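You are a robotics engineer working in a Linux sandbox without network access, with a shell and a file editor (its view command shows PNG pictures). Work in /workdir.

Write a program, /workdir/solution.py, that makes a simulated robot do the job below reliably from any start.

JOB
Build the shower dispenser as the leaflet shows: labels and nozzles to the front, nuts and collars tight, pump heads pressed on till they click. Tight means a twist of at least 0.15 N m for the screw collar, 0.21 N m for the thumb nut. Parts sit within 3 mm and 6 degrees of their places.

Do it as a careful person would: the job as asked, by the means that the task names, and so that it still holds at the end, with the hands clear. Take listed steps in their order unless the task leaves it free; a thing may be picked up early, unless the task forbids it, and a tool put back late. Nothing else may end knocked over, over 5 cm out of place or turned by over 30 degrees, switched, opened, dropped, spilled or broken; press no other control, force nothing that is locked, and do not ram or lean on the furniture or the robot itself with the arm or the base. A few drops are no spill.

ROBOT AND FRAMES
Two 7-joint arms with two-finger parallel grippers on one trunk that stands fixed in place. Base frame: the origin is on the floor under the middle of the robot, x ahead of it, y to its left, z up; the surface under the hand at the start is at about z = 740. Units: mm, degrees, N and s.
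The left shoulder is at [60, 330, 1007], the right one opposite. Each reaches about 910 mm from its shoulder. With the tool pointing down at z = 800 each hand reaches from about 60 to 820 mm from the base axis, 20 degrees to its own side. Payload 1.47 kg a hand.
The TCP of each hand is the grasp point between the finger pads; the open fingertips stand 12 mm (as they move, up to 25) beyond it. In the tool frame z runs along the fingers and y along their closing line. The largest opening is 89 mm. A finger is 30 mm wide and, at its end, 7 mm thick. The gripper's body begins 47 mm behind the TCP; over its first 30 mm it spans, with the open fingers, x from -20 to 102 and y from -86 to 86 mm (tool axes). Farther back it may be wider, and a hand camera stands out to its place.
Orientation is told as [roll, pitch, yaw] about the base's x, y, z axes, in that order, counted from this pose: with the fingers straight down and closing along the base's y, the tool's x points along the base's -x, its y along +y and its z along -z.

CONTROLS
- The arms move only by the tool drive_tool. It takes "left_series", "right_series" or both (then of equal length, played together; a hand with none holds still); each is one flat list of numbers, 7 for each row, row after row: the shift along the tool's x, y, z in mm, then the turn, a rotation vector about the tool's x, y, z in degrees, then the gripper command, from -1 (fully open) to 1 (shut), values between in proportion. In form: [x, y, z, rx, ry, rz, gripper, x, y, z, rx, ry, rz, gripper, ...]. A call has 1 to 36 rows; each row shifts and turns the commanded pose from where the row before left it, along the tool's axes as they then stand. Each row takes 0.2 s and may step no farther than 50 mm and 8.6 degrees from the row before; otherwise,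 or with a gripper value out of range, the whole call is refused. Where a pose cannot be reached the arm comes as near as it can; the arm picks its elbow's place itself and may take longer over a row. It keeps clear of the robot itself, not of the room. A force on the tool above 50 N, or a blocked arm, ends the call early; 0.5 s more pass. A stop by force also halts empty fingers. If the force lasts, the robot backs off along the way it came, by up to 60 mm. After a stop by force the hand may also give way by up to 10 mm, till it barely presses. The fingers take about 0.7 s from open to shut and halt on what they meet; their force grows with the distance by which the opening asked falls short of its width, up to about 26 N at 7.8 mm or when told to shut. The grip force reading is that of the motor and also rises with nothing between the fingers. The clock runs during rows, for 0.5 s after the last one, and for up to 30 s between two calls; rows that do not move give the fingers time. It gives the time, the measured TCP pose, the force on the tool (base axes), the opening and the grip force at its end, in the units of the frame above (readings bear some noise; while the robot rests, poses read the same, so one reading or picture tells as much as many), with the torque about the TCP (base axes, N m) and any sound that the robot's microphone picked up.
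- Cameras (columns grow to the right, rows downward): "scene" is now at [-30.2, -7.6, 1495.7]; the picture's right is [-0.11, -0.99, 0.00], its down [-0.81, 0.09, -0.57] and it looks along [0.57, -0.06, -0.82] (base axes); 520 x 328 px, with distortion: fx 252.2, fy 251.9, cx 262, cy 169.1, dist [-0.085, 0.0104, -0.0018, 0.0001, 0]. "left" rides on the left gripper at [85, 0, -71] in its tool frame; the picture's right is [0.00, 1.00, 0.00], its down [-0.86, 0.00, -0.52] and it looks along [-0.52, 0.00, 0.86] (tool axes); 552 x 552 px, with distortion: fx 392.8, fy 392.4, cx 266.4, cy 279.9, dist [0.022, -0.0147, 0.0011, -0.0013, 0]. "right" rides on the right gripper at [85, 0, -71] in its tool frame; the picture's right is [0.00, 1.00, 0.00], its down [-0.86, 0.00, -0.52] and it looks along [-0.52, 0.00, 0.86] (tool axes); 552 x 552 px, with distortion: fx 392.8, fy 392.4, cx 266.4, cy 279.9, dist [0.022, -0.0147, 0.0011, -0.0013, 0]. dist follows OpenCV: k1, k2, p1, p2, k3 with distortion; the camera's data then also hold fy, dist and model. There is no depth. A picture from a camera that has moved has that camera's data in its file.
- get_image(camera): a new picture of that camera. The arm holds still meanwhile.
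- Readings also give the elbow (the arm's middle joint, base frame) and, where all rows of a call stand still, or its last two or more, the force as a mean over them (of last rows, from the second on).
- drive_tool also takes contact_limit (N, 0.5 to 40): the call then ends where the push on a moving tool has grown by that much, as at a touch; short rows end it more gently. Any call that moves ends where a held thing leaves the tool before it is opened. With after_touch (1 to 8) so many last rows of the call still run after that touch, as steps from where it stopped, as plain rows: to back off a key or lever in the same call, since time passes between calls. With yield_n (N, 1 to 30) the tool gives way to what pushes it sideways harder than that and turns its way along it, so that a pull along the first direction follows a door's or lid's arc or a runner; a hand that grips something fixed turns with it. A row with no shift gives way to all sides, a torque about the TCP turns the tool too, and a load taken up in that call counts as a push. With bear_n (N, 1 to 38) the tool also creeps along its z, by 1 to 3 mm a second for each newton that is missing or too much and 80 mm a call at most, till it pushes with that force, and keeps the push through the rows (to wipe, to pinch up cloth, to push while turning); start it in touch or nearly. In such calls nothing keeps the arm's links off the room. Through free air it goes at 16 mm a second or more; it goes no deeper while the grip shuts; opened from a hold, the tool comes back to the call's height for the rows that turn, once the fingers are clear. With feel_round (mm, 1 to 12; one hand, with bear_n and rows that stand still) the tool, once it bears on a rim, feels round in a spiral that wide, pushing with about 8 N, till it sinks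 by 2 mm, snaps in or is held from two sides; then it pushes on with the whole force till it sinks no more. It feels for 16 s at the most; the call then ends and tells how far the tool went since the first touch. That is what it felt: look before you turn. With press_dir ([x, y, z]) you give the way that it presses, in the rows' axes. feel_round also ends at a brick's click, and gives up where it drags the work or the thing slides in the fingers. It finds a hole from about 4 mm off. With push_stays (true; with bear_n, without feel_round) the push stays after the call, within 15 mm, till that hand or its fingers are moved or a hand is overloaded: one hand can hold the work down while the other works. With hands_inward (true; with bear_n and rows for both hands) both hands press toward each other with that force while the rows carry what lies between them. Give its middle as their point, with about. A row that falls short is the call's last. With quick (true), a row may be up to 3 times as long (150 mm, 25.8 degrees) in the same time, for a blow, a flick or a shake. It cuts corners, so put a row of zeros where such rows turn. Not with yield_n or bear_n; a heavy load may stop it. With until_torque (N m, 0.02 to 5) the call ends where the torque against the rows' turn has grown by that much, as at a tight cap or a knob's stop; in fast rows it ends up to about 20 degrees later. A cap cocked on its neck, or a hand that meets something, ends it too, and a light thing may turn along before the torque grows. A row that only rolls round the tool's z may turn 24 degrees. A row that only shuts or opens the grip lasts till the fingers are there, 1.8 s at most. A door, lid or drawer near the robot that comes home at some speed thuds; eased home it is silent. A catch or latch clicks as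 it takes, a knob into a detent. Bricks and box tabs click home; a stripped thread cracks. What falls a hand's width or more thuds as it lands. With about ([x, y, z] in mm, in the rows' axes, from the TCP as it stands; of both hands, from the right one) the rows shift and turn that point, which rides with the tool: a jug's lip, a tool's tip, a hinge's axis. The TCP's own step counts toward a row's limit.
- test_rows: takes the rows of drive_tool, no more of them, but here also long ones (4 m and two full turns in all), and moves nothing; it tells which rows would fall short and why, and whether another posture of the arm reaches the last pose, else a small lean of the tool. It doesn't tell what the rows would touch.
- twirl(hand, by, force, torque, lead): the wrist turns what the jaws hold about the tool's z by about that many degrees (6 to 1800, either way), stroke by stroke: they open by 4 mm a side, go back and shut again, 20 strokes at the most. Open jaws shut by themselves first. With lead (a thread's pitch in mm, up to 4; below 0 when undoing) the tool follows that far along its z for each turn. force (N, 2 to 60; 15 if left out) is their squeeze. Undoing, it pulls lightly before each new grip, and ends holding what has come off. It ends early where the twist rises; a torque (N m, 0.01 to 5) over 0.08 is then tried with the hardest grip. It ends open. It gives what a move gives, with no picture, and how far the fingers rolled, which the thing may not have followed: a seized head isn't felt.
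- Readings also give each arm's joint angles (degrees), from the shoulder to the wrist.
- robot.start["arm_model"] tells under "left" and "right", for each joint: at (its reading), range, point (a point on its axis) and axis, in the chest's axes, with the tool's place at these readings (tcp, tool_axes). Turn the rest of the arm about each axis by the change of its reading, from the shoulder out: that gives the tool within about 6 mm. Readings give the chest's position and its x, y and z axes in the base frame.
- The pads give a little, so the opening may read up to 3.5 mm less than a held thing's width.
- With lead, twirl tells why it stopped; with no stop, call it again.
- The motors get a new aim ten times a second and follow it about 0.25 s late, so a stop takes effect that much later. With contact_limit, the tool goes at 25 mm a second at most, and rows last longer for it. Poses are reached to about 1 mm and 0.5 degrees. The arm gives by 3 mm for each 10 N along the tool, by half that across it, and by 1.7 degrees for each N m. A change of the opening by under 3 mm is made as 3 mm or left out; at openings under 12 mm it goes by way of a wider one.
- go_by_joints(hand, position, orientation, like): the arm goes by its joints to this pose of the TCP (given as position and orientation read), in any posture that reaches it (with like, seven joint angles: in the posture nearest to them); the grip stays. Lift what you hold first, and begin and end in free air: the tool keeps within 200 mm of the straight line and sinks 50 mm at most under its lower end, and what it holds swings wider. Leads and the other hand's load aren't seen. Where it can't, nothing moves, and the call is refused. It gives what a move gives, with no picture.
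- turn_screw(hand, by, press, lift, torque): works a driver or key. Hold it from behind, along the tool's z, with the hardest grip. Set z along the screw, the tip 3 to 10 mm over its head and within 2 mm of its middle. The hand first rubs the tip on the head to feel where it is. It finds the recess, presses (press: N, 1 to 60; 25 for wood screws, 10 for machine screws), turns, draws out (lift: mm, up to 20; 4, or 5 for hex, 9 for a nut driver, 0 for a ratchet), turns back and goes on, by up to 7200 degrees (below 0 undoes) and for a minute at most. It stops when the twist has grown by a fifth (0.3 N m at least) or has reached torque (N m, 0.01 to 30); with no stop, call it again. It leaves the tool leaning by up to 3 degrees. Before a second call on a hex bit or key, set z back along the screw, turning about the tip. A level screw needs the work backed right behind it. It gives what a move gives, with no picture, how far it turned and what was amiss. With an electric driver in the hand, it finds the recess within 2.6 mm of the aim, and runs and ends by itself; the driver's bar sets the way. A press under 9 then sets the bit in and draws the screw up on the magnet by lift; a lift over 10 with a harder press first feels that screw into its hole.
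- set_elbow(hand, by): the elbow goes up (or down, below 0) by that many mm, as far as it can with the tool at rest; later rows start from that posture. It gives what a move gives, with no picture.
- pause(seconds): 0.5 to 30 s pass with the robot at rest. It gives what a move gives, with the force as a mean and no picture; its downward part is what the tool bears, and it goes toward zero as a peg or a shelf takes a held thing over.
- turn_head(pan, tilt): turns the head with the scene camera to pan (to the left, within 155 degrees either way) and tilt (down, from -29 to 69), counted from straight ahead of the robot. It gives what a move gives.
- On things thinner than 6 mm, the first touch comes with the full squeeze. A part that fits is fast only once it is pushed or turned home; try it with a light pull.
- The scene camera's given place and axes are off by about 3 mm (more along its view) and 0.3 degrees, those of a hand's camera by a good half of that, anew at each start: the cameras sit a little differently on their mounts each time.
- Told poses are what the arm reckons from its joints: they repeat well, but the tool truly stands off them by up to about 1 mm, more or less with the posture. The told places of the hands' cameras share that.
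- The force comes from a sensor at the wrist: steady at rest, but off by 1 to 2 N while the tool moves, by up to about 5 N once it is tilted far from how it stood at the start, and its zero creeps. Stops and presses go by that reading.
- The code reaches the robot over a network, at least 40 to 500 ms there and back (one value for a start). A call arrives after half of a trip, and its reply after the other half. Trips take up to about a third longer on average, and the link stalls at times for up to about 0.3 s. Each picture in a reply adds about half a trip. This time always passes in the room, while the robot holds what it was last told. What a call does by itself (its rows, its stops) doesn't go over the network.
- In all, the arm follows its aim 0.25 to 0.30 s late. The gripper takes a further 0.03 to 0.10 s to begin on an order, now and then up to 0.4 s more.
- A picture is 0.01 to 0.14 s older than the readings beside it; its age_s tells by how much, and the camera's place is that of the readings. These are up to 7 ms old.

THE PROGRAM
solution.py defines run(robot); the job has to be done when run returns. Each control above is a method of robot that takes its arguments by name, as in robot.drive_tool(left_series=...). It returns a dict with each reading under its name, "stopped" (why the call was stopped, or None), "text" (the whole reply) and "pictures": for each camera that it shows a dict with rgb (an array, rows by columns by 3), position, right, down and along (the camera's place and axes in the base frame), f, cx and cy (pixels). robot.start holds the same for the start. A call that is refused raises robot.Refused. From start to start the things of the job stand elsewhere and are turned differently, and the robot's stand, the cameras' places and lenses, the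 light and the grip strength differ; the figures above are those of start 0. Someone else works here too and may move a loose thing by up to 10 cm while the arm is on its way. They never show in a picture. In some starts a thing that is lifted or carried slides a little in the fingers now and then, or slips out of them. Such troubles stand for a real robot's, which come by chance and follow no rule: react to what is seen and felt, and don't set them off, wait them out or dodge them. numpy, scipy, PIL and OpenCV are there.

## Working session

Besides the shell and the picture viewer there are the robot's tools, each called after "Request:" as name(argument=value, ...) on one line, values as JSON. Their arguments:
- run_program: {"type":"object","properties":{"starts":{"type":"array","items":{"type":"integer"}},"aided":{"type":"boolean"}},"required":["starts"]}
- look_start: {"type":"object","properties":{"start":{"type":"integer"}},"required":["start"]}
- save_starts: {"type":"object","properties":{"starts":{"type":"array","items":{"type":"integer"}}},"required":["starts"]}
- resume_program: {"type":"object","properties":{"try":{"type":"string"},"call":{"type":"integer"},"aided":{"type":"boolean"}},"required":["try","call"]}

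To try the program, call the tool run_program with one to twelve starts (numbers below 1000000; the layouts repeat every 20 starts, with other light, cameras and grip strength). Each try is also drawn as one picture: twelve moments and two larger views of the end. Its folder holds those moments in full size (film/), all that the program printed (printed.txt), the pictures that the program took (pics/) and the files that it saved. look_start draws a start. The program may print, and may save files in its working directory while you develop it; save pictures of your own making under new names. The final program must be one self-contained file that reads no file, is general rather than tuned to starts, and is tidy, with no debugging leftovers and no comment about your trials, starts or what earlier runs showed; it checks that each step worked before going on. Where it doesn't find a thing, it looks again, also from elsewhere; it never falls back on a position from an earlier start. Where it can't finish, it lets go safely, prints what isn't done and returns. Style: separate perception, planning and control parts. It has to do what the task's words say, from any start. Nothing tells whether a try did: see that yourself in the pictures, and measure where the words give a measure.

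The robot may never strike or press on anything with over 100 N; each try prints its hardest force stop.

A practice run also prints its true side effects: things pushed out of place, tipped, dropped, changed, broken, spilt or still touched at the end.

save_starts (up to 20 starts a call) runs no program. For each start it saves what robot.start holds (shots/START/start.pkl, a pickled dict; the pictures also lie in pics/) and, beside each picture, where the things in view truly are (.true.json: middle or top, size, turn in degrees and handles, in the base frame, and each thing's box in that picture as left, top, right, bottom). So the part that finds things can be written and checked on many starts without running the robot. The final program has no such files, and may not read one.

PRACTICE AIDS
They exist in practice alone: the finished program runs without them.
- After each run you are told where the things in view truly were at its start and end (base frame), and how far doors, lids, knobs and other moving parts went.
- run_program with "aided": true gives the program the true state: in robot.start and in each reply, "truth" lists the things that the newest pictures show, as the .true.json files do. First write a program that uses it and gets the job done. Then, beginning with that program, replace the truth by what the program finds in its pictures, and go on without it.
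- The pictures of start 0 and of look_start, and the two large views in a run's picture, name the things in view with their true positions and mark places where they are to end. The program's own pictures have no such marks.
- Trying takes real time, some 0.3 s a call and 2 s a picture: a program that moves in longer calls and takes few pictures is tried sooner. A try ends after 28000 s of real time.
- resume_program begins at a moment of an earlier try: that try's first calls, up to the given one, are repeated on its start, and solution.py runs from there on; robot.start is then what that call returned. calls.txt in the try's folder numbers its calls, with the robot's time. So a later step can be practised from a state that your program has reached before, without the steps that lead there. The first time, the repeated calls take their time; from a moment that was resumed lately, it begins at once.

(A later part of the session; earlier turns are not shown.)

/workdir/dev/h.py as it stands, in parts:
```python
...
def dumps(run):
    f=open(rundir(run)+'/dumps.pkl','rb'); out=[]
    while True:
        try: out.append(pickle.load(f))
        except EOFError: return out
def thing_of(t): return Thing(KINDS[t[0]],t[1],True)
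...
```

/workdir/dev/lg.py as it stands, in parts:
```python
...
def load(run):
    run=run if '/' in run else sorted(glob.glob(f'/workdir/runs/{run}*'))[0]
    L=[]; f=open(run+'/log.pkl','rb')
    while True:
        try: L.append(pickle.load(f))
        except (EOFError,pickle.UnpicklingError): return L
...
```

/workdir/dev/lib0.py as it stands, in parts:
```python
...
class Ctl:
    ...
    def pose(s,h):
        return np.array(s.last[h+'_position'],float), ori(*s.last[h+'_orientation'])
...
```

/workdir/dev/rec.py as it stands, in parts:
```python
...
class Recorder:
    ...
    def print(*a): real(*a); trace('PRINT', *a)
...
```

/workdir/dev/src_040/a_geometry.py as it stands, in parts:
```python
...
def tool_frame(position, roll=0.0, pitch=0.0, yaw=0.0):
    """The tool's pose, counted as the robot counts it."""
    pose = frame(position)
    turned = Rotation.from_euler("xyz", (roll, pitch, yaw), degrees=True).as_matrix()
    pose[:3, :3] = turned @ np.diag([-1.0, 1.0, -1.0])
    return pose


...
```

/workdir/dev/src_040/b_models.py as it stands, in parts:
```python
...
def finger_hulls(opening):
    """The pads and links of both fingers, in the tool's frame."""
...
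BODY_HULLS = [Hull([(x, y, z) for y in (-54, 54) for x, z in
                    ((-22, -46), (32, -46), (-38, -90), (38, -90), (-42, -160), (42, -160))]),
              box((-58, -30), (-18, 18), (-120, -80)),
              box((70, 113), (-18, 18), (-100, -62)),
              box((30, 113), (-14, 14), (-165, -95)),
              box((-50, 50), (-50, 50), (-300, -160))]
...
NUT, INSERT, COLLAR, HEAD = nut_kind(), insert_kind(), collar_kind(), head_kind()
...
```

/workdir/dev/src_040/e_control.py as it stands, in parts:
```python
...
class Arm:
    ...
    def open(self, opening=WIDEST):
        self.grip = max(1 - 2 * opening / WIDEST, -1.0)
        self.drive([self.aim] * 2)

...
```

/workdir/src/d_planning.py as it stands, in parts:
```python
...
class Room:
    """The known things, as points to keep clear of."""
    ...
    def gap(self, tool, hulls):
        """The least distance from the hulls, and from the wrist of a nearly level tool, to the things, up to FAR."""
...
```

```bash
cd /workdir; python3 - <<'E'
import pickle,numpy as np
f=open('runs/040_start55/log.pkl','rb'); i=-1
while i<997:
    n,kw,r=pickle.load(f); i+=1
    if i>=988:
        print(i,n,{k:(np.round(np.array(v).reshape(-1,7),1).tolist() if 'series' in k else v) for k,v in kw.items()})
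        if isinstance(r,dict): print('   ',r.get('text','')[:1500] if i in (991,992,993,994) else (r.get('right_position'),r.get('right_orientation'),r.get('right_joint angles')))
E
```

```text
988 drive_tool {'right_series': [[-0.0, 0.1, -15.0, 0.0, -0.0, 0.0, 0.2], [4.1, -24.2, -6.7, 0.0, -0.0, 2.9, 0.2], [2.9, -24.3, -6.7, 0.0, -0.0, 2.9, 0.2], [1.7, -24.4, -6.7, 0.0, -0.0, 2.9, 0.2], [0.4, -24.5, -6.7, 0.0, -0.0, 2.9, 0.2], [-0.8, -24.5, -6.7, 0.0, -0.0, 2.9, 0.2], [-2.1, -24.4, -6.7, 0.0, -0.0, 2.9, 0.2], [-3.3, -24.3, -6.7, 0.0, -0.0, 2.9, 0.2], [-4.5, -24.1, -6.7, 0.0, -0.0, 2.9, 0.2], [-5.7, -23.8, -6.7, 0.0, -0.0, 2.9, 0.2], [-6.9, -23.5, -6.7, 0.0, 0.0, 2.9, 0.2], [-8.3, -23.7, -6.8, 0.0, 0.0, 3.0, 0.2], [-9.5, -23.3, -6.8, 0.0, 0.0, 3.0, 0.2], [-10.7, -22.8, -6.8, 0.0, 0.0, 3.0, 0.2], [-11.9, -22.2, -6.8, 0.0, 0.0, 3.0, 0.2], [-13.0, -21.5, -6.8, 0.0, 0.0, 3.0, 0.2], [-14.1, -20.8, -6.8, 0.0, 0.0, 3.0, 0.2], [-15.2, -20.1, -6.8, 0.0, 0.0, 3.0, 0.2], [-16.2, -19.3, -6.8, 0.0, 0.0, 3.0, 0.2], [-17.1, -18.4, -6.8, 0.0, 0.0, 3.0, 0.2], [-0.0, 0.0, 0.0, -0.0, 0.0, -0.0, 0.2]]}
    ([332.0, -481.5, 1100.0], [-0.1, 0.1, -69.8], [-18.0, -32.1, -7.8, 124.0, -4.1, 88.0, -134.6])
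989 drive_tool {'right_series': [[-0.0, 0.0, 0.0, 0.0, 0.0, -0.0, -1.0], [-0.0, 0.0, 0.0, 0.0, 0.0, -0.0, -1.0]]}
    ([332.1, -481.3, 1100.0], [-0.2, 0.1, -69.8], [-17.9, -32.1, -7.8, 124.1, -4.2, 88.0, -134.6])
990 go_by_joints {'hand': 'right', 'position': [330.0, -480.0, 1100.0], 'orientation': [0, 0, -70], 'like': [-29, -30, 0, 125, 0, 85, -139]}
    ([330.0, -480.0, 1100.0], [-0.1, 0.1, -69.8], [-26.2, -32.2, -2.0, 124.4, -1.1, 87.9, -138.0])
991 test_rows {'right_series': [[0.0, 0.0, 0.0, -0.1, -0.1, 0.2, -1.0], [28.3, 42.8, 31.7, 0.9, -2.4, 42.7, -1.0], [51.2, 12.2, 29.5, 2.8, -2.4, 42.7, -1.0], [47.5, -24.9, 27.7, 4.7, -2.4, 42.5, -1.0], [20.1, -48.7, 29.4, 6.5, -2.4, 42.3, -1.0], [-15.5, -46.7, 34.9, 8.3, -2.4, 41.9, -1.0], [-39.3, -19.8, 41.2, 10.2, -2.4, 41.5, -1.0], [23.3, 0.0, 86.9, 0.0, 0.0, -0.0, -1.0], [12.9, 0.0, 48.3, 0.0, -0.0, -0.0, -1.0], [-38.8, 0.0, -144.9, 0.0, -0.0, -0.0, -1.0], [41.1, 52.9, -17.7, -14.5, 0.0, -54.1, -1.0], [-20.2, 66.3, -1.3, -14.5, 0.0, -54.1, -1.0], [-65.1, 21.1, 10.8, -14.5, -0.0, -54.1, -1.0], [65.4, 7.4, -23.8, -13.7, 0.0, -51.0, -1.0], [33.2, 59.7, -15.2, -13.7, 0.0, -51.0, -1.0], [-26.4, 64.8, 0.8, -13.7, -0.0, -51.0, -1.0], [0.0, -0.0, -0.0, 0.0, 0.0, 0.0, -1.0], [8.7, 0.0, 32.4, 0.0, -0.0, -0.0, -1.0]]}
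    every row is in reach
992 drive_tool {'right_series': [[0.0, 0.0, 0.0, -0.1, -0.1, 0.2, -1.0], [5.0, 7.5, 5.6, 0.0, -0.4, 7.5, -1.0], [6.0, 6.8, 5.6, 0.1, -0.4, 7.5, -1.0], [6.9, 6.0, 5.5, 0.1, -0.4, 7.5, -1.0], [7.6, 5.0, 5.4, 0.2, -0.4, 7.5, -1.0], [8.3, 4.0, 5.3, 0.3, -0.4, 7.5, -1.0], [8.8, 2.9, 5.3, 0.3, -0.4, 7.5, -1.0], [9.1, 1.8, 5.2, 0.4, -0.4, 7.5, -1.0], [9.3, 0.6, 5.1, 0.4, -0.4, 7.5, -1.0], [9.4, -0.6, 5.0, 0.5, -0.4, 7.5, -1.0], [9.2, -1.8, 5.0, 0.6, -0.4, 7.5, -1.0], [9.0, -2.9, 4.9, 0.6, -0.4, 7.5, -1.0], [8.5, -4.0, 4.9, 0.7, -0.4, 7.5, -1.0], [8.0, -5.1, 4.9, 0.7, -0.4, 7.5, -1.0], [7.3, -6.0, 4.9, 0.8, -0.4, 7.5, -1.0], [6.5, -6.8, 4.9, 0.8, -0.4, 7.5, -1.0], [5.6, -7.6, 5.0, 0.9, -0.4, 7.5, -1.0], [4.6, -8.2, 5.1, 1.0, -0.4, 7.5, -1.0], [3.5, -8.6, 5.2, 1.0, -0.4, 7.5, -1.0], [2.4, -8.9, 5.3, 1.1, -0.4, 7.5, -1.0], [1.3, -9.0, 5.5, 1.1, -0.4, 7.5, -1.0], [0.2, -9.0, 5.6, 1.2, -0.4, 7.5, -1.0], [-0.9, -8.9, 5.8, 1.2, -0.4, 7.4, -1.0], [-2.0, -8.5, 6.0, 1.3, -0.4, 7.4, -1.0], [-3.1, -8.1, 6.2, 1.4, -0.4, 7.4, -1.0], [-4.0, -7.5, 6.4, 1.4, -0.4, 7.4, -1.0], [-4.9, -6.7, 6.7, 1.5, -0.4, 7.4, -1.0], [-5.6, -5.9, 6.9, 1.5, -0.4, 7.4, -1.0], [-6.3, -4.9, 7.0, 1.6, -0.4, 7.4, -1.0], [-6.8, -3.9, 7.2, 1.6, -0.4, 7.4, -1.0], [-7.2, -2.8, 7.4, 1.7, -0.4, 7.4, -1.0], [-7.4, -1.6, 7.5, 1.8, -0.4, 7.3, -1.0], [-7.5, -0.4, 7.6, 1.8, -0.4, 7.3, -1.0], [-7.4, 0.8, 7.6, 1.9, -0.4, 7.3, -1.0], [-7.1, 2.0, 7.6, 1.9, -0.4, 7.3, -1.0], [5.8, 0.0, 21.7, 0.0, 0.0, -0.0, -1.0]]}
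    t: 2211.8
left_position: [330.3, 479.6, 1100.0]
left_orientation: [0.0, 0.2, 69.8]
left_force: [-0.5, -0.4, 0.1]
left_wrist_torque: [0.05, -0.05, 0.02]
left_gripper_width: 88.4
left_grasp_force: 0.1
left_joint angles: [-26.0, -32.2, -2.2, 124.4, -1.1, 88.0, -138.0]
left_elbow: [-41.0, 283.1, 1283.0]
right_position: [514.8, -233.1, 887.5]
right_orientation: [-0.2, -15.0, 33.2]
right_force: [0.6, -0.1, 0.4]
right_wrist_torque: [0.0, 0.07, 0.0]
right_gripper_width: 88.4
right_grasp_force: 0.1
right_joint angles: [-72.8, -17.2, 82.5, 136.6, 38.8, 37.4, 128.6]
right_elbow: [86.2, -237.9, 1289.1]
right joints allow a turn about the tool's z of: [60.0, -320.0]
chest position: [0.0, 0.0, 1007.0]
chest axes: [[1.0, 0.0, 0.0], [0.0, 1.0, 0.0], [0.0, 0.0, 1.0]]
head pan, tilt: [-3.2, 56.0]
993 drive_tool {'right_series': [[5.8, 0.0, 21.7, 0.0, -0.0, -0.0, -1.0], [5.8, 0.0, 21.7, 0.0, -0.0, -0.0, -1.0], [5.8, 0.0, 21.7, 0.0, -0.0, -0.0, -1.0]]}
    t: 2213.4
left_position: [330.4, 479.3, 1100.6]
left_orientation: [0.0, 0.1, 69.8]
left_force: [-0.2, -0.9, 0.8]
left_wrist_torque: [0.09, -0.04, 0.01]
left_gripper_width: 88.8
left_grasp_force: 0.1
left_joint angles: [-26.0, -32.3, -2.1, 124.3, -1.0, 88.0, -138.0]
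left_elbow: [-41.9, 283.0, 1282.9]
right_position: [513.5, -229.6, 852.7]
right_orientation: [2.4, -16.1, 34.7]
right_force: [-3.6, -2.3, -0.1]
right_wrist_torque: [0.0, 0.04, 0.2]
right_gripper_width: 88.8
right_grasp_force: 0.4
right_joint angles: [-90.5, -12.2, 101.5, 138.1, 41.2, 31.5, 123.5]
right_elbow: [111.9, -258.0, 1290.9]
right joints allow a turn about the tool's z of: [70.0, -310.0]
chest position: [0.1, -0.1, 1007.0]
chest axes: [[1.0, 0.0002, -0.0001], [-0.0002, 1.0, 0.0002], [0.0001, -0.0002, 1.0]]
head pan, tilt: [-3.2, 56.0]
stops so far: 1, the hardest at 82 N
stopped in row 3 (right hand): the force on the tool passed its limit at 82 N (the readings are from after the stop); the commanded pose is now the measured one
994 pause {'seconds': 0.5}
    t: 2214.7
left_position: [330.2, 479.7, 1099.9]
left_orientation: [0.0, 0.2, 69.8]
left_force: [-0.7, -0.4, 0.2]
left_mean force: [-0.66, -0.4, 0.26]
left_wrist_torque: [0.04, -0.07, 0.01]
left_gripper_width: 88.4
left_grasp_force: 0.1
left_joint angles: [-26.0, -32.2, -2.2, 124.4, -1.1, 88.0, -138.0]
left_elbow: [-41.0, 283.0, 1283.0]
right_position: [513.6, -229.5, 853.1]
right_orientation: [2.0, -16.0, 34.7]
right_force: [-2.7, -1.4, 0.0]
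right_mean force: [-2.86, -1.46, 0.01]
right_wrist_torque: [0.0, 0.1, 0.18]
right_gripper_width: 88.8
right_grasp_force: 0.7
right_joint angles: [-90.0, -12.5, 101.1, 138.1, 41.0, 31.4, 123.9]
right_elbow: [111.8, -256.9, 1291.0]
chest position: [-0.1, 0.0, 1007.0]
chest axes: [[1.0, 0.0, 0.0001], [0.0, 1.0, 0.0], [-0.0001, 0.0, 1.0]]
head pan, tilt: [-3.2, 56.0]
stops so far: 1, the hardest at 82 N
995 drive_tool {'right_series': [[0.0, -0.0, -0.0, -0.0, -0.0, 0.0, -1.0], [0.0, -0.0, -0.0, -0.0, -0.0, 0.0, -1.0]]}
    ([513.6, -229.5, 853.1], [2.0, -16.0, 34.7], [-90.0, -12.5, 101.1, 138.1, 41.0, 31.4, 123.9])
996 drive_tool {'right_series': [[-6.2, 0.8, -21.6, 0.0, -0.0, 0.0, -1.0], [-6.2, 0.8, -21.6, -0.0, -0.0, 0.0, -1.0], [6.7, -2.7, -8.2, -2.0, 0.7, -7.2, -1.0], [7.0, -1.6, -8.2, -1.9, 0.7, -7.2, -1.0], [7.3, -0.4, -8.1, -1.9, 0.7, -7.2, -1.0], [7.3, 0.8, -8.0, -1.8, 0.7, -7.3, -1.0], [7.2, 2.0, -7.9, -1.7, 0.7, -7.3, -1.0], [7.0, 3.1, -7.7, -1.7, 0.7, -7.3, -1.0], [6.6, 4.2, -7.5, -1.6, 0.7, -7.3, -1.0], [6.1, 5.3, -7.3, -1.6, 0.7, -7.3, -1.0], [5.5, 6.2, -7.1, -1.5, 0.7, -7.3, -1.0], [4.7, 7.0, -6.9, -1.4, 0.7, -7.3, -1.0], [3.8, 7.7, -6.6, -1.4, 0.6, -7.4, -1.0], [2.9, 8.3, -6.4, -1.3, 0.6, -7.4, -1.0], [1.8, 8.8, -6.2, -1.3, 0.6, -7.4, -1.0], [0.8, 9.1, -6.0, -1.2, 0.6, -7.4, -1.0], [-0.4, 9.2, -5.8, -1.1, 0.6, -7.4, -1.0], [-1.5, 9.2, -5.6, -1.1, 0.6, -7.4, -1.0], [-2.6, 9.1, -5.5, -1.0, 0.6, -7.4, -1.0], [-3.7, 8.7, -5.3, -1.0, 0.6, -7.4, -1.0], [-4.8, 8.3, -5.2, -0.9, 0.6, -7.4, -1.0], [-5.8, 7.7, -5.2, -0.8, 0.6, -7.4, -1.0], [-6.7, 6.9, -5.1, -0.8, 0.6, -7.5, -1.0], [-7.5, 6.1, -5.1, -0.7, 0.6, -7.5, -1.0], [-8.1, 5.1, -5.1, -0.7, 0.6, -7.5, -1.0], [-8.7, 4.1, -5.1, -0.6, 0.5, -7.5, -1.0], [-9.1, 3.0, -5.2, -0.5, 0.5, -7.5, -1.0], [-9.4, 1.8, -5.2, -0.5, 0.5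, -7.5, -1.0], [-9.5, 0.6, -5.3, -0.4, 0.5, -7.5, -1.0], [-9.4, -0.6, -5.4, -0.3, 0.5, -7.5, -1.0], [-9.2, -1.7, -5.5, -0.3, 0.5, -7.5, -1.0], [-8.9, -2.9, -5.6, -0.2, 0.5, -7.5, -1.0], [-8.4, -4.0, -5.7, -0.2, 0.5, -7.5, -1.0], [-7.7, -5.1, -5.8, -0.1, 0.5, -7.5, -1.0], [-7.0, -6.0, -5.8, -0.0, 0.5, -7.5, -1.0], [-6.1, -6.9, -5.9, 0.0, 0.5, -7.5, -1.0]]}
    ([328.4, -476.9, 1101.0], [0.2, -0.3, -70.2], [-25.5, -33.1, -2.2, 125.0, -1.2, 87.8, -137.1])
997 drive_tool {'right_series': [[0.0, 0.0, 0.0, -0.0, 0.0, 0.0, -1.0]]}
    ([328.6, -477.4, 1101.2], [0.1, -0.3, -70.4], [-25.6, -33.0, -2.2, 124.9, -1.3, 87.8, -136.9])
```

```bash
cd /workdir; cat src/d_planning.py
```

```text
# ======================================================================================
# Planning
# ======================================================================================

HOVER = 50.0        # the hand looks at a thing from this far above its grasp
CEILING = 1100.0    # at this height the hand clears everything
STRETCH = 642.0     # the farthest that a wrist gets from its shoulder


def shoulder(hand):
    return np.array([60.0, SIDE[hand] * 330.0, 1007.0])


def parked(hand):
    return tool_frame((330, SIDE[hand] * 480, CEILING), yaw=SIDE[hand] * 70)


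def wrist(hand, tool):
    """Where the wrist's middle joint is, seen from the shoulder."""
    back = tool[:3, 3] - 247 * tool[:3, 2] - shoulder(hand)
    return back - 76 * unit(back - (back @ tool[:3, 2]) * tool[:3, 2])


def wound_yaw(hand, tool):
    """The tool's yaw, counted within the turn that the wrist has, and how far it is from its stops."""
    side, bearing = SIDE[hand], heading(tool[:3, 3] - 247 * tool[:3, 2] - shoulder(hand))
    wound = side * (heading(tool[:3, 1]) - 90 - bearing) % 360
    return bearing + side * wound, min(wound, 360 - wound)


def spare_reach(hand, tool):
    """How far the pose is within the arm's reach; below zero if it is not."""
    joint = wrist(hand, tool)
    return min(STRETCH - norm(joint), (norm(joint[:2]) - 135) / 3, 3 * (wound_yaw(hand, tool)[1] - 12))


def suits_twirling(hand, tool):
    """Whether an arm has room for strokes about a pose, or at least no less than the other arm."""
    spare = {each: STRETCH - norm(wrist(each, tool)) for each in SIDE}
    return spare[hand] > min(35, max(spare.values()) - 15)


def sweep(hand, start, end, step=20.0, turn=10.0):
    """Poses along the straight way between two poses, turning the way that the wrist can."""
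    yaws = [wound_yaw(hand, pose)[0] for pose in (start, end)]
    leans = [frame(turn=(0, 0, -yaw))[:3, :3] @ pose[:3, :3] for yaw, pose in zip(yaws, (start, end))]
    lean = Rotation.from_matrix(leans[1] @ leans[0].T).as_rotvec(degrees=True)
    way = end[:3, 3] - start[:3, 3]
    count = int(np.ceil(max(norm(way) / step, (abs(yaws[1] - yaws[0]) + norm(lean)) / turn, 1)))
    poses = []
    for share in np.arange(1, count + 1) / count:
        pose = frame(start[:3, 3] + share * way, (0, 0, np.interp(share, (0, 1), yaws))) @ frame(turn=share * lean)
        pose[:3, :3] = pose[:3, :3] @ leans[0]
        poses.append(pose)
    return poses


def winding(hand, start, corners, step=28.0, turn=8.0):
    """Poses along a route."""
    return [pose for a, b in zip([start, *corners], corners) for pose in sweep(hand, a, b, step, turn)]


def hand_hulls(opening, kind=None, hold=None):
    """The hand's bodies, with that of a held thing, in the tool's frame."""
    load = [Hull(apply(inv(hold), kind.corners))] if kind else []
    return finger_hulls(round(opening)) + BODY_HULLS + load


class Room:
    """The known things, as points to keep clear of."""

    FAR = 30.0
    MARGIN = 22.0   # a travelling hand keeps this far from everything

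    def __init__(self, things):
        self.points = np.vstack([apply(thing.pose, thing.kind.skin) for thing in things] + [np.zeros((1, 3))])
        self.tall = self.points[self.points[:, 2] > TABLE + 70][::4]

    def gap(self, tool, hulls):
        """The least distance from the hulls, and from the wrist of a nearly level tool, to the things, up to FAR."""
        corners = apply(tool, np.vstack([hull.corners for hull in hulls]))
        points = self.points[self.points[:, 2] > corners[:, 2].min() - self.FAR]
        points = points[((points > corners.min(0) - self.FAR) & (points < corners.max(0) + self.FAR)).all(1)]
        points, gap = apply(inv(tool), points), self.FAR
        if tool[2, 2] > -0.55:
            gap = WRIST_ROOM.distance(apply(inv(tool), self.tall)).min(initial=gap)
        for hull in hulls:
            near = points[((points > hull.low - gap) & (points < hull.high + gap)).all(1)]
            gap = min(gap, hull.distance(near).min()) if len(near) else gap
            if gap < 0:
                break
        return gap

    def gap_going_down(self, tool, hulls):
        """The least distance on the way straight down to a pose."""
        gap = self.FAR
        for height in (0, 12, 25, 40, 60, 85, 115):
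            gap = min(gap, self.gap(raised(tool, height), hulls)) if gap > 0 else gap
        return gap

    def is_clear(self, hand, tool, hulls, margin=MARGIN):
        """Whether the hand can travel through a pose."""
        return spare_reach(hand, tool) > -4 and height_of(tool, hulls) > margin and self.gap(tool, hulls) > margin

    def route(self, hand, start, end, hulls):
        """The corners of the lowest clear way up, across and down; None if there is none."""
        for level in np.arange(min(start[2, 3], end[2, 3]), CEILING + 30, 15):
            up, down = (raised(pose, max(level - pose[2, 3], 0)) for pose in (start, end))
            if not (self.is_clear(hand, up, hulls) and self.is_clear(hand, down, hulls)):
                continue
            straight = sweep(hand, up, down)
            middle = straight[(len(straight) - 1) // 2]
            for pull in (0, 100, -120, 200, -240):
                via = frame((-pull, 0, 0)) @ middle
                if all(self.is_clear(hand, pose, hulls) for pose in sweep(hand, up, via) + sweep(hand, via, down)):
                    return [up, via, down, end]
        return None

    def climb(self, hand, start, via, end, hulls):
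        """The corners of the way over a pose that rises only where it has to; None if there is none."""
        first = [start, *sweep(hand, start, via)]
        track, levels = first + sweep(hand, via, end), [start[2, 3] + self.MARGIN + 2]
        for pose in track:
            margin = min(self.MARGIN, 15 + norm((pose - start)[:2, 3]) / 5, 8 + norm((pose - end)[:2, 3]) / 5)
            clear = (level for level in np.arange(levels[-1], CEILING + 30, 10)
                     if self.is_clear(hand, at_level(pose, level), hulls, margin))
            levels.append(next(clear, None))
            if levels[-1] is None:
                return None
        levels = levels[2:] + [max(levels[-1], end[2, 3])]
        bends = np.flatnonzero(np.abs(np.diff(levels, 2)) > 1) + 1
        return [at_level(track[i], levels[i]) for i in sorted({0, len(first) - 1, *bends, len(track) - 1})] + [end]

    def low_routes(self, hand, start, end, hulls):
        """Routes, the best first, that keep low and over the bare table, and pass in front of the tall things."""
        def exposure(corners):
            poses = winding(hand, start, corners, 10)
            track = np.array([apply(pose, hulls[-1].corners.mean(0))[:2] for pose in poses])
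            heights = np.array([max(height_of(pose, hulls) - 30, 10) for pose in poses])
            over_nooks = np.interp(nooks.query(track)[0], (20, 50), (8, 1))
            near_robot = np.interp(track[:, 0], (200, 300), (6, 0))
            return heights @ (over_nooks + near_robot) + 25 * np.sum(footprints.query(track)[0] < 40)

        footprints, nooks = cKDTree(self.points[:, :2]), cKDTree(self.tall[:, :2] + (30, 0))
        straight, routes = sweep(hand, start, end), []
        for share, pull in itertools.product((0, 0.25, 0.5, 0.75, 1), (0, 60, 120, 180, -90)):
            via = frame((-pull, 0, 0)) @ straight[int(share * (len(straight) - 1))]
            routes.append(self.climb(hand, start, via, end, hulls))
        return sorted(filter(None, routes), key=exposure)


def height_of(tool, hulls):
    """How far the lowest corner of the hulls is above the table."""
    return min(apply(tool, hull.corners)[:, 2].min() for hull in hulls) - TABLE


@dataclass
class Stance:
    """A hand at a thing, about to take it or to let it go."""
    hand: str
    grasp: Grasp
    pose: np.ndarray    # the thing's
    opening: float
    cost: float

    @property
    def tool(self):
        return self.pose @ self.grasp.hold


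def best_stance(room, hand, grasp, goals, lift, facing=None):
    """The best way, if any, for a hand to have a grasp on a thing at one of the goals (cost, pose)."""
    options = []
    for cost, pose in goals:
        tool = pose @ grasp.hold
        if abs(tool[2, 1]) > 0.3 or tool[2, 2] > 0:
            continue
        spare = min(spare_reach(hand, tool), spare_reach(hand, raised(tool, lift)))
        if spare > 0:
            yaw = heading(tool[:3, 1]) - 90
            askew = abs(wrapped(yaw - facing)) / 60 if facing is not None else abs(wrapped(yaw)) / 180
            options.append((cost + askew + 20 * abs(tool[2, 1]) + max(25 - spare, 0) / 8, pose))
    best = None
    for cost, pose in sorted(options, key=lambda option: option[0]):
        if best and best.cost <= cost:
            break
        tool = pose @ grasp.hold
        if height_of(tool, finger_hulls(round(grasp.width))) < 0.7 or height_of(tool, BODY_HULLS) < 6:
            continue
        for play in (14, 9, 5):
            gap = min(room.gap_going_down(tool, finger_hulls(round(grasp.width + play))),
                      room.gap_going_down(tool, BODY_HULLS) - 3)
            total = cost + (14 - play) / 5 + max(5 - gap, 0)
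            if gap > 0.3 and (not best or total < best.cost):
                best = Stance(hand, grasp, pose, grasp.width + play, total)
            if gap > 5:
                break
    return best


def equivalents(kind, pose):
    """The goals that are as good as a pose."""
    return [(0.0, pose @ alike) for alike in kind.alike]


def seatings(kind, pose, grasp):
    """The goals for fitting a thing with a grasp."""
    return equivalents(kind, pose) if grasp.firm else []


def landings(kind, rest, places, grasp):
    """The goals from which a thing so grasped can be let go, to come to rest at one of the places."""
    pose = min((rest.pose @ alike for alike in kind.alike),
               key=lambda pose: 5 * abs((pose @ grasp.hold)[2, 1]) + (pose @ grasp.hold)[2, 2])
    closing, options = (pose @ grasp.hold)[:3, 1], []
    for lean in np.linspace(-rest.slack, rest.slack, 13) if abs(closing[2]) < 0.3 else []:
        leaning = frame(turn=lean * closing) @ pose
        leaning = raised(leaning, TABLE - apply(leaning, kind.corners)[:, 2].min())
        tool = leaning @ grasp.hold
        drop = max(1 - height_of(tool, finger_hulls(round(grasp.width))), 7 - height_of(tool, BODY_HULLS), 0)
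        if drop < 10 and tool[2, 2] < 0:
            options.append((abs(lean) / 6 + drop / 2, raised(leaning, drop - TABLE)))
    if not options:
        return []
    cost, leaning = min(options, key=lambda option: option[0])
    return [(cost, place @ leaning) for place in places]


@dataclass
class Plan:
    """How one hand takes a thing from where it is to somewhere else."""
    thing: Thing
    pick: Stance
    place: Stance
    lift: float         # the carry ends this far above the place
    approach: list
    carry: list

    @property
    def cost(self):
        return self.pick.grasp.cost + self.pick.cost + self.place.cost


@dataclass
class Shove:
    """How shut fingers push or drag a thing that cannot be grasped where it lies."""
    hand: str
    start: np.ndarray   # the tool's pose behind the thing, or a little into its top
    way: np.ndarray
    approach: list


class Planner:
    """Finds ways to move one thing among the others."""

    def __init__(self, things, thing):
        self.thing, self.kind, self.things = thing, thing.kind, things
        self.room, self.picks = Room([other for other in things if other is not thing]), {}

    def pick(self, hand, grasp):
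        if (hand, grasp) not in self.picks:
            goals = equivalents(self.kind, self.thing.pose)
            self.picks[hand, grasp] = best_stance(self.room, hand, grasp, goals, HOVER)
        return self.picks[hand, grasp]

    def approach(self, hand, tool, opening):
        return Room(self.things).route(hand, parked(hand), raised(tool, HOVER), hand_hulls(opening))

    def transfers(self, goals_for, lift, facing):
        """Pairs of stances that take the thing to one of the goals for its grasps, the best first."""
        waiting = []
        for grasp in self.kind.grasps:
            while waiting and waiting[0][0] < grasp.cost + 3:
                yield waiting.pop(0)[1:]
            goals = goals_for(grasp) if any(self.picks.get((hand, grasp), True) for hand in SIDE) else []
            for hand in SIDE if goals else []:
                pick = self.pick(hand, grasp)
                place = pick and best_stance(self.room, hand, grasp, goals, lift, facing)
                if place:
                    far = norm(self.thing.pose[:2, 3] - shoulder(hand)[:2]) / 300
                    waiting.append((grasp.cost + pick.cost + place.cost + far, pick, place))
            waiting.sort(key=lambda entry: entry[0])
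        yield from (entry[1:] for entry in waiting)

    def plans(self, goals_for, lift, facing=None):
        """The ways, with their routes, to take the thing to one of the goals, the best first."""
        for pick, place in itertools.islice(self.transfers(goals_for, lift, facing), 40):
            hulls = hand_hulls(pick.grasp.width, self.kind, pick.grasp.hold)
            carry = self.room.route(pick.hand, pick.tool, raised(place.tool, lift), hulls)
            approach = carry and self.approach(pick.hand, pick.tool, pick.opening)
            if approach:
                yield Plan(self.thing, pick, place, lift, approach, carry)

    def to_seat(self, seat, step):
        """The ways to take the thing to its seat."""
        goals_for = functools.partial(seatings, self.kind, raised(seat, step.loose))
        return self.plans(goals_for, step.entry - step.loose + 25, heading(seat[:3, 0]))

    def is_handy(self, seat, step):
        """Whether the thing can well be taken from where it is to its seat."""
        plan = next(self.to_seat(seat, step), None)
        return plan is not None and plan.cost < self.kind.grasps[0].cost + (9 if self.thing.lean < 5 else 30)

    def to_open_place(self, world, later, seat, step):
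        """Ways to put the thing down in the open, if possible so that it is handy once the later things stand."""
        kind, others = self.kind, [other for other in later if other is not self.thing]
        spots = free_spots(world, self.things + later, self.thing)
        for choosy, rest, spot in itertools.product((True, False), kind.rests, spots):
            places = [frame(spot, (0, 0, yaw)) for yaw in range(0, 360, 45)]
            if not rest.slack or not next(self.plans(functools.partial(landings, kind, rest, places), 25), None):
                continue
            if choosy:
                places = [place for place in places
                          if Planner(others, Thing(kind, place @ rest.pose)).is_handy(seat, step)]
            yield from itertools.islice(self.plans(functools.partial(landings, kind, rest, places), 25), 6)

    def ways_out(self, world, length=45.0):
        """Level shifts that take the thing away from its neighbours, the best first."""
        skin = apply(self.thing.pose, self.kind.skin[::3])
        tree = cKDTree(self.room.points[self.room.points[:, 2] > self.thing.foot + 2])
        ways = [apply(frame(turn=(0, 0, bearing)), (length, 0, 0)) for bearing in range(0, 360, 30)]
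        gaps = np.array([[tree.query(skin + share * way)[0].min() for share in (0, 0.2, 0.5, 1)] for way in ways])
        return [ways[i] for i in np.argsort(-gaps.sum(1))
                if gaps[i].min() > min(gaps[i, 0] - 1.5, 10) and world.inside_table(skin + ways[i]).min() > 20]

    def shoves(self, world):
        """Ways to push the thing out of a tight place from behind, or to drag it by its top."""
        thing, hulls, itself = self.thing, hand_hulls(0), Room([self.thing])
        for way, lean, yaw in itertools.product(self.ways_out(world), (0, -20, 20, -40, 40), range(0, 360, 30)):
            tool = tool_frame((0, 0, 0), 0, lean, yaw) @ frame((15 * np.sign(lean), 0, -tip_reach(0)))
            behind = (frame((*(thing.centre - share * way)[:2], thing.foot + 1.5)) @ tool
                      for share in np.arange(0, self.kind.radius + 35, 3) / norm(way))
            starts = [next((start for start in behind if itself.gap_going_down(start, hulls[:6]) > 2.5), None)]
            if thing.kind in (BAR, *TAGS.values()) and abs(thing.pose[2, :3]).max() > 0.95:
                starts.append(frame((*thing.centre[:2], 2 * thing.centre[2] - thing.foot - 2.5)) @ tool)
            for start, hand in itertools.product(starts, SIDE):
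                if start is not None and self.can_shove(hand, start, way, hulls):
                    approach = self.approach(hand, start, 0)
                    if approach:
                        yield Shove(hand, start, way, approach)

    def can_shove(self, hand, start, way, hulls):
        poses = [frame(share * way) @ start for share in (0, 0.25, 0.5, 0.75, 1)]
        return (all(spare_reach(hand, pose) > 10 and self.room.gap(pose, hulls) > 0.8 for pose in poses)
                and all(self.room.gap_going_down(pose, hulls) > 0.8 for pose in (poses[0], poses[-1])))


def free_spots(world, things, thing, count=3):
    """Open places on the table, in good reach, to put a thing down for a new grasp."""
    spots = grid(np.arange(260, 640, 15), np.arange(-480, 481, 15), [TABLE])
    points = Room([other for other in things if other is not thing]).points
    room = world.inside_table(spots) + 10
    for height in (0, 30, 60):
        high = points[points[:, 2] > TABLE + height, :2]
        room = np.minimum(room, cKDTree(high).query(spots[:, :2])[0] - height) if len(high) else room
    room -= thing.kind.radius
    worth = np.minimum(room, 55) - norm(spots - (400, 0, TABLE), axis=1) / 20 - norm(spots - thing.centre, axis=1) / 40
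    worth[room < 12] = -np.inf
    found = []
    while len(found) < count and np.isfinite(worth.max()):
        found.append(spots[worth.argmax()])
        worth[norm(spots - found[-1], axis=1) < 90] = -np.inf
    return found


def viewpoints(things, target, bearing, height):
    """Hands with routes to look down at a thing, with the camera about toward the bearing; clear views first."""
    room, hulls, point = Room([*things, target]), hand_hulls(WIDEST), target.centre
    top = np.r_[point[:2], max(apply(target.pose, target.kind.corners)[:, 2].max(), point[2] + 10)]
    hands = sorted(SIDE, key=lambda hand: norm(point - shoulder(hand)))
    for choosy, away, turn, higher in itertools.product((True, False), (110, 40), (0, 25, -25, 50, -50), (0, 50, 100)):
        eye = point + apply(frame(turn=(0, 0, bearing + turn)), (away, 0, height + higher))
        if choosy and any(solid.hides(apply(inv(other.pose), eye), apply(inv(other.pose), [top]), 4)
                          for other in things if norm(other.centre - point) > 1 for solid in other.kind.solids):
            continue
        for pitch, hand in itertools.product((0, 20, -20), hands):
            tool = tool_frame(eye, 0, pitch, bearing + turn + 180) @ frame(-CAMERA_MOUNT[:3, 3])
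            is_aimed = unit(point - eye) @ (tool @ CAMERA_MOUNT)[:3, 2] > 0.88
            if is_aimed and spare_reach(hand, tool) > 0 and room.gap(tool, hulls) > 25:
                route = room.route(hand, parked(hand), tool, hulls)
                if route:
                    yield hand, route
```

```bash
cd /workdir; grep -n -B2 -A40 "def tip_reach" src/b_models.py; cat dev/h.py | head -80; ls runs/040_start55 | head -20
```

```text
9-
10-
11:def tip_reach(opening):
12-    """How far the fingertips stand beyond the TCP: they swing on links."""
13-    return np.sqrt(55 ** 2 - (35.465 - (WIDEST - opening) / 2) ** 2) - 30.14
14-
15-
16-@functools.lru_cache(maxsize=None)
17-def finger_hulls(opening):
18-    """The pads and links of both fingers, in the tool's frame."""
19-    tip, y = tip_reach(opening), opening / 2
20-    knuckle_y = np.interp(opening, (0, 26, 44, 89), (53, 66, 73, 88))
21-    knuckle_z = -np.interp(opening, (0, 26, 44, 89), (37, 43, 48, 67))
22-    link = [(y + 1, tip - 38), (y + 15, tip - 32), (y + 20, tip - 40), (knuckle_y, knuckle_z),
23-            (knuckle_y - 8, knuckle_z - 14), (8, -50), (40, -80)]
24-    hulls = []
25-    for side in (1, -1):
26-        hulls += [box((-15, 15), (side * y, side * (y + 7)), (tip - 11, tip)),
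27-                  box((-15, 15), (side * y, side * (y + 15)), (tip - 40, tip - 10.5)),
28-                  Hull([(x, side * ly, lz) for x in (-11, 11) for ly, lz in link])]
29-    return hulls
30-
31-
32-BODY_HULLS = [Hull([(x, y, z) for y in (-54, 54) for x, z in
33-                    ((-22, -46), (32, -46), (-38, -90), (38, -90), (-42, -160), (42, -160))]),
34-              box((-58, -30), (-18, 18), (-120, -80)),
35-              box((70, 113), (-18, 18), (-100, -62)),
36-              box((30, 113), (-14, 14), (-165, -95)),
37-              box((-50, 50), (-50, 50), (-300, -160))]
38-WRIST_ROOM = Hull(np.vstack([ring(130, (0, 0, z), count=12)[:, :3] for z in (-305, -192)]))    # in any posture
39-
40-
41-def finger_edges():
42-    """The outline of the fully open fingers, as the hand's camera sees it."""
43-    y, tip = WIDEST / 2, 10.9
44-    rows = np.vstack([line((-14.6, y, -15), (-14.6, y, 7), (-1, 0, 0), 1, 1),
45-                      line((-10, y, tip), (10, y, tip), (0, 0, 1), 1, 1),
46-                      line((15, y + 3, tip), (15, y + 6, tip), (0, 0, 1), 1, 0.5),
47-                      line((15.42, y + 7.34, 0), (15.42, y + 7.34, 8), (0, 1, 0), 1, 1),
48-                      line((15.42, y + 8.19, -17), (15.42, y + 8.19, -7), (0, 1, 0), 1, 1)])
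49-    return np.vstack([rows, rows * [1, -1, 1, 1, -1, 1, 1, -1, 1, 1]])
50-
51-
import sys,glob,pickle,time,os; sys.path.insert(0,'/workdir/dev')
from lg import load,pics,tile,bgr
exec(''.join(open(f).read() for f in sorted(glob.glob('/workdir/src/[a-z]_*.py'))+['/workdir/dev/rec.py']))
np.set_printoptions(suppress=True,precision=2,linewidth=170)
def tool_of(r,h): return tool_frame(r[h+'_position'],*r[h+'_orientation'])
def hand_view(pic,tool,mount,w):
    v=View(pic,tool@mount).without(tool,finger_hulls(round(w))); v.tool=tool; v.w=w; return v
_S=None
def survey(s):
    global _S
    _S=_S or pickle.load(open('/workdir/dev/set.pkl','rb')); d=_S[s]
    M={h:camera_mount([p['pic'] for p in d['pics'] if p['hand']==h][:6]) for h in SIDE}
    V=[View(p['pic']) if p['hand']=='scene' else hand_view(p['pic'],tool_of(p['r'],p['hand']),M[p['hand']],p['r'][p['hand']+'_gripper_width']) for p in d['pics']]
    for v,p in zip(V,d['pics']): v.camera=p['hand']
    for c in ('scene','left','right'):
        W=[v for v in V if v.camera==c]; tab=table_colour(W)
        for v in W: v.classify(tab)
    return V,truth_things(d['truth'])
def truth_things(tr):
    out=[]; C={'shampoo':'orange','conditioner':'green','body':'blue'}
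    for t in tr:
        n=t['name']; c=C.get(n.split()[0]); x,y,z=t['centre']; yaw=t['yaw']+90
        k=BOTTLES[c] if 'bottle' in n else TAGS[c] if n.endswith(' tag') else {'locking bar':BAR,'thumb nut':NUT,'screw collar':COLLAR,'pump head':HEAD,'pump insert':INSERT}.get(n)
        if k is None: continue
        T=frame((x,y,t['foot_top_z'][0]),(0,0,yaw))
        if k is HEAD: T=T@frame((10.5,0,0))
        if k is BAR: T[2,3]=t['centre'][2]-2.2
        th=Thing(k,T); th.t=t; out.append(th)
    return out
def oldviews(run):
    return [hand_view(l['pic'],l['tool'],l['mount'],l['w']) for l in pickle.load(open(sorted(glob.glob(f'/workdir/runs/{run}*'))[0]+'/views.pkl','rb'))]
def draw(view,things,others=(),scale=3,box=None,gain=1.4,mask=False,centre=None,flip=True):
    im=(255*(view.smooth[...,::-1]/64/255.)**(1/gain)).astype(np.uint8)
    if mask: im=np.where(view.open[...,None]>0,im,(im//2+np.array([90,0,0],np.uint8)))
    im=cv2.resize(im,None,fx=scale,fy=scale,interpolation=cv2.INTER_CUBIC)
    for t in things:
        E=visible_edges(t,view,[o for o in list(others)+list(things) if o is not t])
        for p in (view.project(apply(t.pose,E[:,:3]))+0.5)*scale-0.5: cv2.circle(im,(int(p[0]*16),int(p[1]*16)),14,(0,0,255),-1,cv2.LINE_AA,4)
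    if box:
        c=(view.project(things[0].centre if centre is None else centre)+.5)*scale; im=cv2.getRectSubPix(im,(box,box),(float(c[0]),float(c[1])))
    return im[::-1,::-1].copy() if flip else im
def show(ims,cols,n=None,labels=None): cv2.imwrite('/workdir/v/a.png',tile(ims,cols,n or ims[0].shape[1],labels))
def pz(T): return np.r_[T[:3,3],turn_of(T)]
def calib(make,p0,cases,steps,spread,rounds=4,reach=3,sig=0.6,verbose=True):
    """cases: list of [pose, views, others]"""
    p=np.array(p0,float); steps=np.array(steps,float)
    def cost(k):
        tot=0;n=0
        for pose,views,others in cases:
            for v in views:
                E=visible_edges(Thing(k,pose),v,others)
                if not len(E): continue
                E=moved_edges(pose,E); px,ac,st=find_edges(v,E,reach); m=((v.project(E[:,:3])-px)*ac).sum(1)
                tot+=(np.minimum(st/5,1)*(np.exp(-.5*(m/sig)**2)+.3*np.exp(-.5*(m/(4*sig))**2))).sum(); n+=len(m)
        return tot/n
    for r in range(rounds):
        k=make(*p)
        for c in cases: c[0]=fit_thing(Thing(k,c[0]),c[1],c[2],spread,(max(reach,3),2,2)).pose
        best=cost(k)
        for i in np.flatnonzero(steps):
            for sgn in (1,-1):
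                moved=False
                for _ in range(8):
                    q=p.copy(); q[i]+=sgn*steps[i]; c=cost(make(*q))
                    if c<=best: break
                    p,best,moved=q,c,True
                if moved: break
        if verbose: print(r,round(best,3),p)
        if r%2: steps/=2
    return p

PAL={'table':(140,180,200),'pale':(255,255,255),'dark':(0,0,0),'wood':(30,70,130),'brass':(0,230,230),'orange':(0,120,255),'green':(0,200,0),'blue':(255,60,0)}
def toneimg(t): return np.clip(sum(t[k][...,None]/255.*np.array(c) for k,c in PAL.items()),0,255).astype(np.uint8)

def runviews(run,classify=True):
    L=load(run); M={h:camera_mount([p['pic'] for p in pics(L) if p['hand']==h][:6]) for h in SIDE}; V=[]
    for p in pics(L):
        v=View(p['pic']) if p['hand']=='scene' else hand_view(p['pic'],tool_of(p['r'],p['hand']),M[p['hand']],p['r'][p['hand']+'_gripper_width'])
        v.camera=p['hand']; v.call=p['i']; v.truth=p['truth']; V.append(v)
    if classify:
calls.txt
dumps.pkl
film
film.png
log.pkl
pics
printed.txt
solution.py
trace.txt
```

```bash
cd /workdir; OMP_NUM_THREADS=1 python3 - <<'E'
exec(open('dev/h.py').read())
D=dumps('040_start55')
print([(d[0],d[1]) if isinstance(d,tuple) else {k:d[k] for k in list(d)[:2]} for d in D][:12])
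E
sed -n 80,200p dev/h.py
```

```text
[{'what': 'seek', 'call': 732}, {'what': 'identify', 'call': 756}, {'what': 'seek', 'call': 1198}, {'what': 'identify', 'call': 1222}, {'what': 'seek', 'call': 1222}, {'what': 'identify', 'call': 1246}]
    if classify:
        for c in {v.camera for v in V}:
            W=[v for v in V if v.camera==c]; tab=table_colour(W[:6])
            for v in W: v.classify(tab)
    return V

KINDS={k.name:k for k in [BASE,LEAFLET,BAR,NUT,INSERT,COLLAR,HEAD,STAND,RACK,BAR_REST,*BOTTLES.values(),*TAGS.values()]}
def found_world(s):
    th,table=pickle.load(open('/workdir/dev/found.pkl','rb'))[s]; W=World.__new__(World); W.table=table; W.things=[Thing(KINDS[n],p,True) for n,p in th]; return W

def topview(things,centre,half=150,n=470,tools=()):
    im=np.full((n,n,3),225,np.uint8); k=n/2/half
    def P(p): return np.int32(np.c_[n/2-(p[:,1]-centre[1])*k,n/2-(p[:,0]-centre[0])*k])
    S=sorted([(apply(t.pose,s.corners),s.tone) for t in things for s in t.kind.solids],key=lambda a:a[0][:,2].max())
    for c,tone in S:
        h=cv2.convexHull(P(c)); cv2.fillConvexPoly(im,h,PAL.get(tone,(150,150,150)) if tone!='dark' else (70,70,70)); cv2.polylines(im,[h],True,(0,0,0),1)
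    for T,hulls in tools:
        for h in hulls: cv2.polylines(im,[cv2.convexHull(P(apply(T,h.corners)))],True,(0,0,255),1)
    return im

def state_world():
    th,table=pickle.load(open('/workdir/dev/state.pkl','rb')); W=World.__new__(World); W.table=table; W.things=[Thing(KINDS[n],p,True) for n,p in th]; return W

def callviews(run,calls,classify=True):
    """views of the given get_image calls only (low memory)"""
    f=open(rundir(run)+'/log.pkl','rb'); first={'left':[],'right':[]}; want={}; i=-1; last=None
    while i<max(calls):
        try: n,kw,r=pickle.load(f)
        except EOFError: break
        i+=1
        if n=='get_image' and kw['camera'] in first:
            h=kw['camera']; item=(r['pictures'][h],tool_of(last,h),last[h+'_gripper_width'])
            if len(first[h])<6: first[h].append(item)
            if i in calls: want[i]=(h,item)
        elif isinstance(r,dict) and 'left_position' in r: last=r
    M={h:camera_mount([p[0] for p in first[h]]) for h in SIDE if first[h]}
    C={h:table_colour([hand_view(p[0],p[1],M[h],p[2]) for p in first[h]]) for h in M}
    out={}
    for i,(h,p) in want.items():
        v=hand_view(p[0],p[1],M[h],p[2]); v.camera=h; v.call=i; v.mount=M[h]
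        if classify: v.classify(C[h])
        out[i]=v
    return out
def crop(v,centre,box=300,scale=3): return draw(v,[],scale=scale,box=box,centre=np.array(centre,float))

def rundir(run):
    return '/workdir/runs/'+run if os.path.isdir('/workdir/runs/'+run) else sorted(glob.glob(f'/workdir/runs/{run}*'))[0]
def dumps(run):
    f=open(rundir(run)+'/dumps.pkl','rb'); out=[]
    while True:
        try: out.append(pickle.load(f))
        except EOFError: return out
def thing_of(t): return Thing(KINDS[t[0]],t[1],True)
def case(run,call,what):
    d=[d for d in dumps(run) if d['call']==call and d['what']==what][-1]
    W=World.__new__(World); W.table=d['table']; W.things=[thing_of(t) for t in d['things']]
    V=callviews(run,d['far']+d.get('views',[])); d=dict(d,W=W,far=[V[i] for i in d['far']],views=[V[i] for i in d.get('views',[])],special=[thing_of(t) for t in d['special']])
    if 'rough' in d: d['rough']=thing_of(d['rough'])
    else: d['kind']=KINDS[d['kind']]
    return d
def tonecrop(v,p,box=260,scale=2):
    c=(v.project(np.array(p,float))+.5)*scale; im=cv2.resize(toneimg(v.tones),None,fx=scale,fy=scale); return cv2.getRectSubPix(im,(box,box),(float(c[0]),float(c[1])))[::-1,::-1]
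def nearest_views(V,p,n):
    V=sorted([v for v in V if v.shows(np.array([p],float))[0]],key=lambda v:norm(v.eye-p))[:n]
    return V+[V[-1]]*(n-len(V))

def settled(kind,pose):
    """the rest that a thing let go at this pose falls into"""
    up=pose[2,:3]; best=max((r.pose@a for r in kind.rests if not r.above for a in kind.alike),key=lambda p:p[2,:3]@up)
    d=pose[:3,:3]@best[2,:3]; ax=np.cross(d,UP); ang=np.degrees(np.arctan2(norm(ax),d[2])); c=apply(pose,kind.centre)
    P=frame(c,unit(ax)*ang)@frame(-c)@pose
    return raised(P,TABLE-apply(P,kind.corners)[:,2].min())
```

```bash
cd /workdir; OMP_NUM_THREADS=1 python3 - <<'E'
exec(open('dev/h.py').read())
d=[d for d in dumps('040_start55') if d['call']==1198][0]
T=[thing_of(t) for t in d['things']]
T=[t for t in T if not (t.kind is HEAD and t.pose[1,3]<-100)]
R=Room(T)
for z in (887,875,865,860,855,850):
    tool=tool_frame((514.8,-233.1,z),0,-15,33.2)
    print(z,[round(R.gap(tool,finger_hulls(o)),1) for o in (89,36)],round(R.gap(tool,BODY_HULLS),1))
E
grep -n "PLAN\|PRINT\|route" runs/040_start56/trace.txt | tail -12 | cut -c1-420
```

```text
887 [np.float64(15.5), np.float64(10.3)] 30.0
875 [np.float64(6.9), np.float64(7.7)] 30.0
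865 [np.float64(5.4), np.float64(5.8)] 30.0
860 [np.float64(0.5), np.float64(5.8)] 30.0
855 [np.float64(-0.9), np.float64(6.7)] 30.0
850 [np.float64(-0.3), np.float64(7.2)] 30.0
194:782 route [[445, -269, 792], [409, -221, 792], [403, -213, 802], [391, -197, 802], [487, -185, 802], [506, -182, 812], [525, -180, 852], [544, -178, 902], [563, -175, 932], [583, -173, 952], [602, -170, 952], [621, -168, 956], [621, -168, 956]]
204:805 PLAN head of the orange bottle right 0.1 [424.9,-480.4,749.3] 0.2 tilt 0.0
210:829 route [[436, -481, 792], [404, -224, 792], [402, -211, 802], [394, -147, 802], [481, -103, 802], [499, -94, 812], [516, -85, 852], [534, -76, 902], [552, -67, 922], [569, -59, 952], [604, -41, 952], [622, -32, 956], [622, -32, 956]]
220:852 PLAN head of the green bottle right 0.2 [653.2,-312.,749.2] 0.0 tilt 0.0
226:873 route [[661, -304, 842], [624, -284, 842], [611, -278, 922], [461, -202, 922], [561, -138, 922], [571, -132, 942], [581, -125, 952], [612, -106, 952], [622, -100, 956], [622, -100, 956]]
228:875 PRINT Trouble: the right arm stopped in row 25 (right hand): the held thing left the tool; the commanded pose is now the measured one.
244:1149 PLAN head of the green bottle right 3.1 [578.6,-341.7,749.2] 0.0 tilt 0.0
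250:1175 route [[590, -342, 792], [439, -231, 792], [426, -221, 802], [486, -184, 802], [516, -165, 822], [531, -156, 852], [546, -147, 912], [561, -137, 952], [606, -109, 952], [622, -100, 956], [622, -100, 956]]
274:1468 PRINT Trouble: no pump head is to be found.
289:1738 PRINT Trouble: no pump head is to be found.
298:1940 PRINT Trouble: no pump head is to be found.
299:1940 PRINT Not done: head of the blue bottle, orange tag, green tag, blue tag.
```

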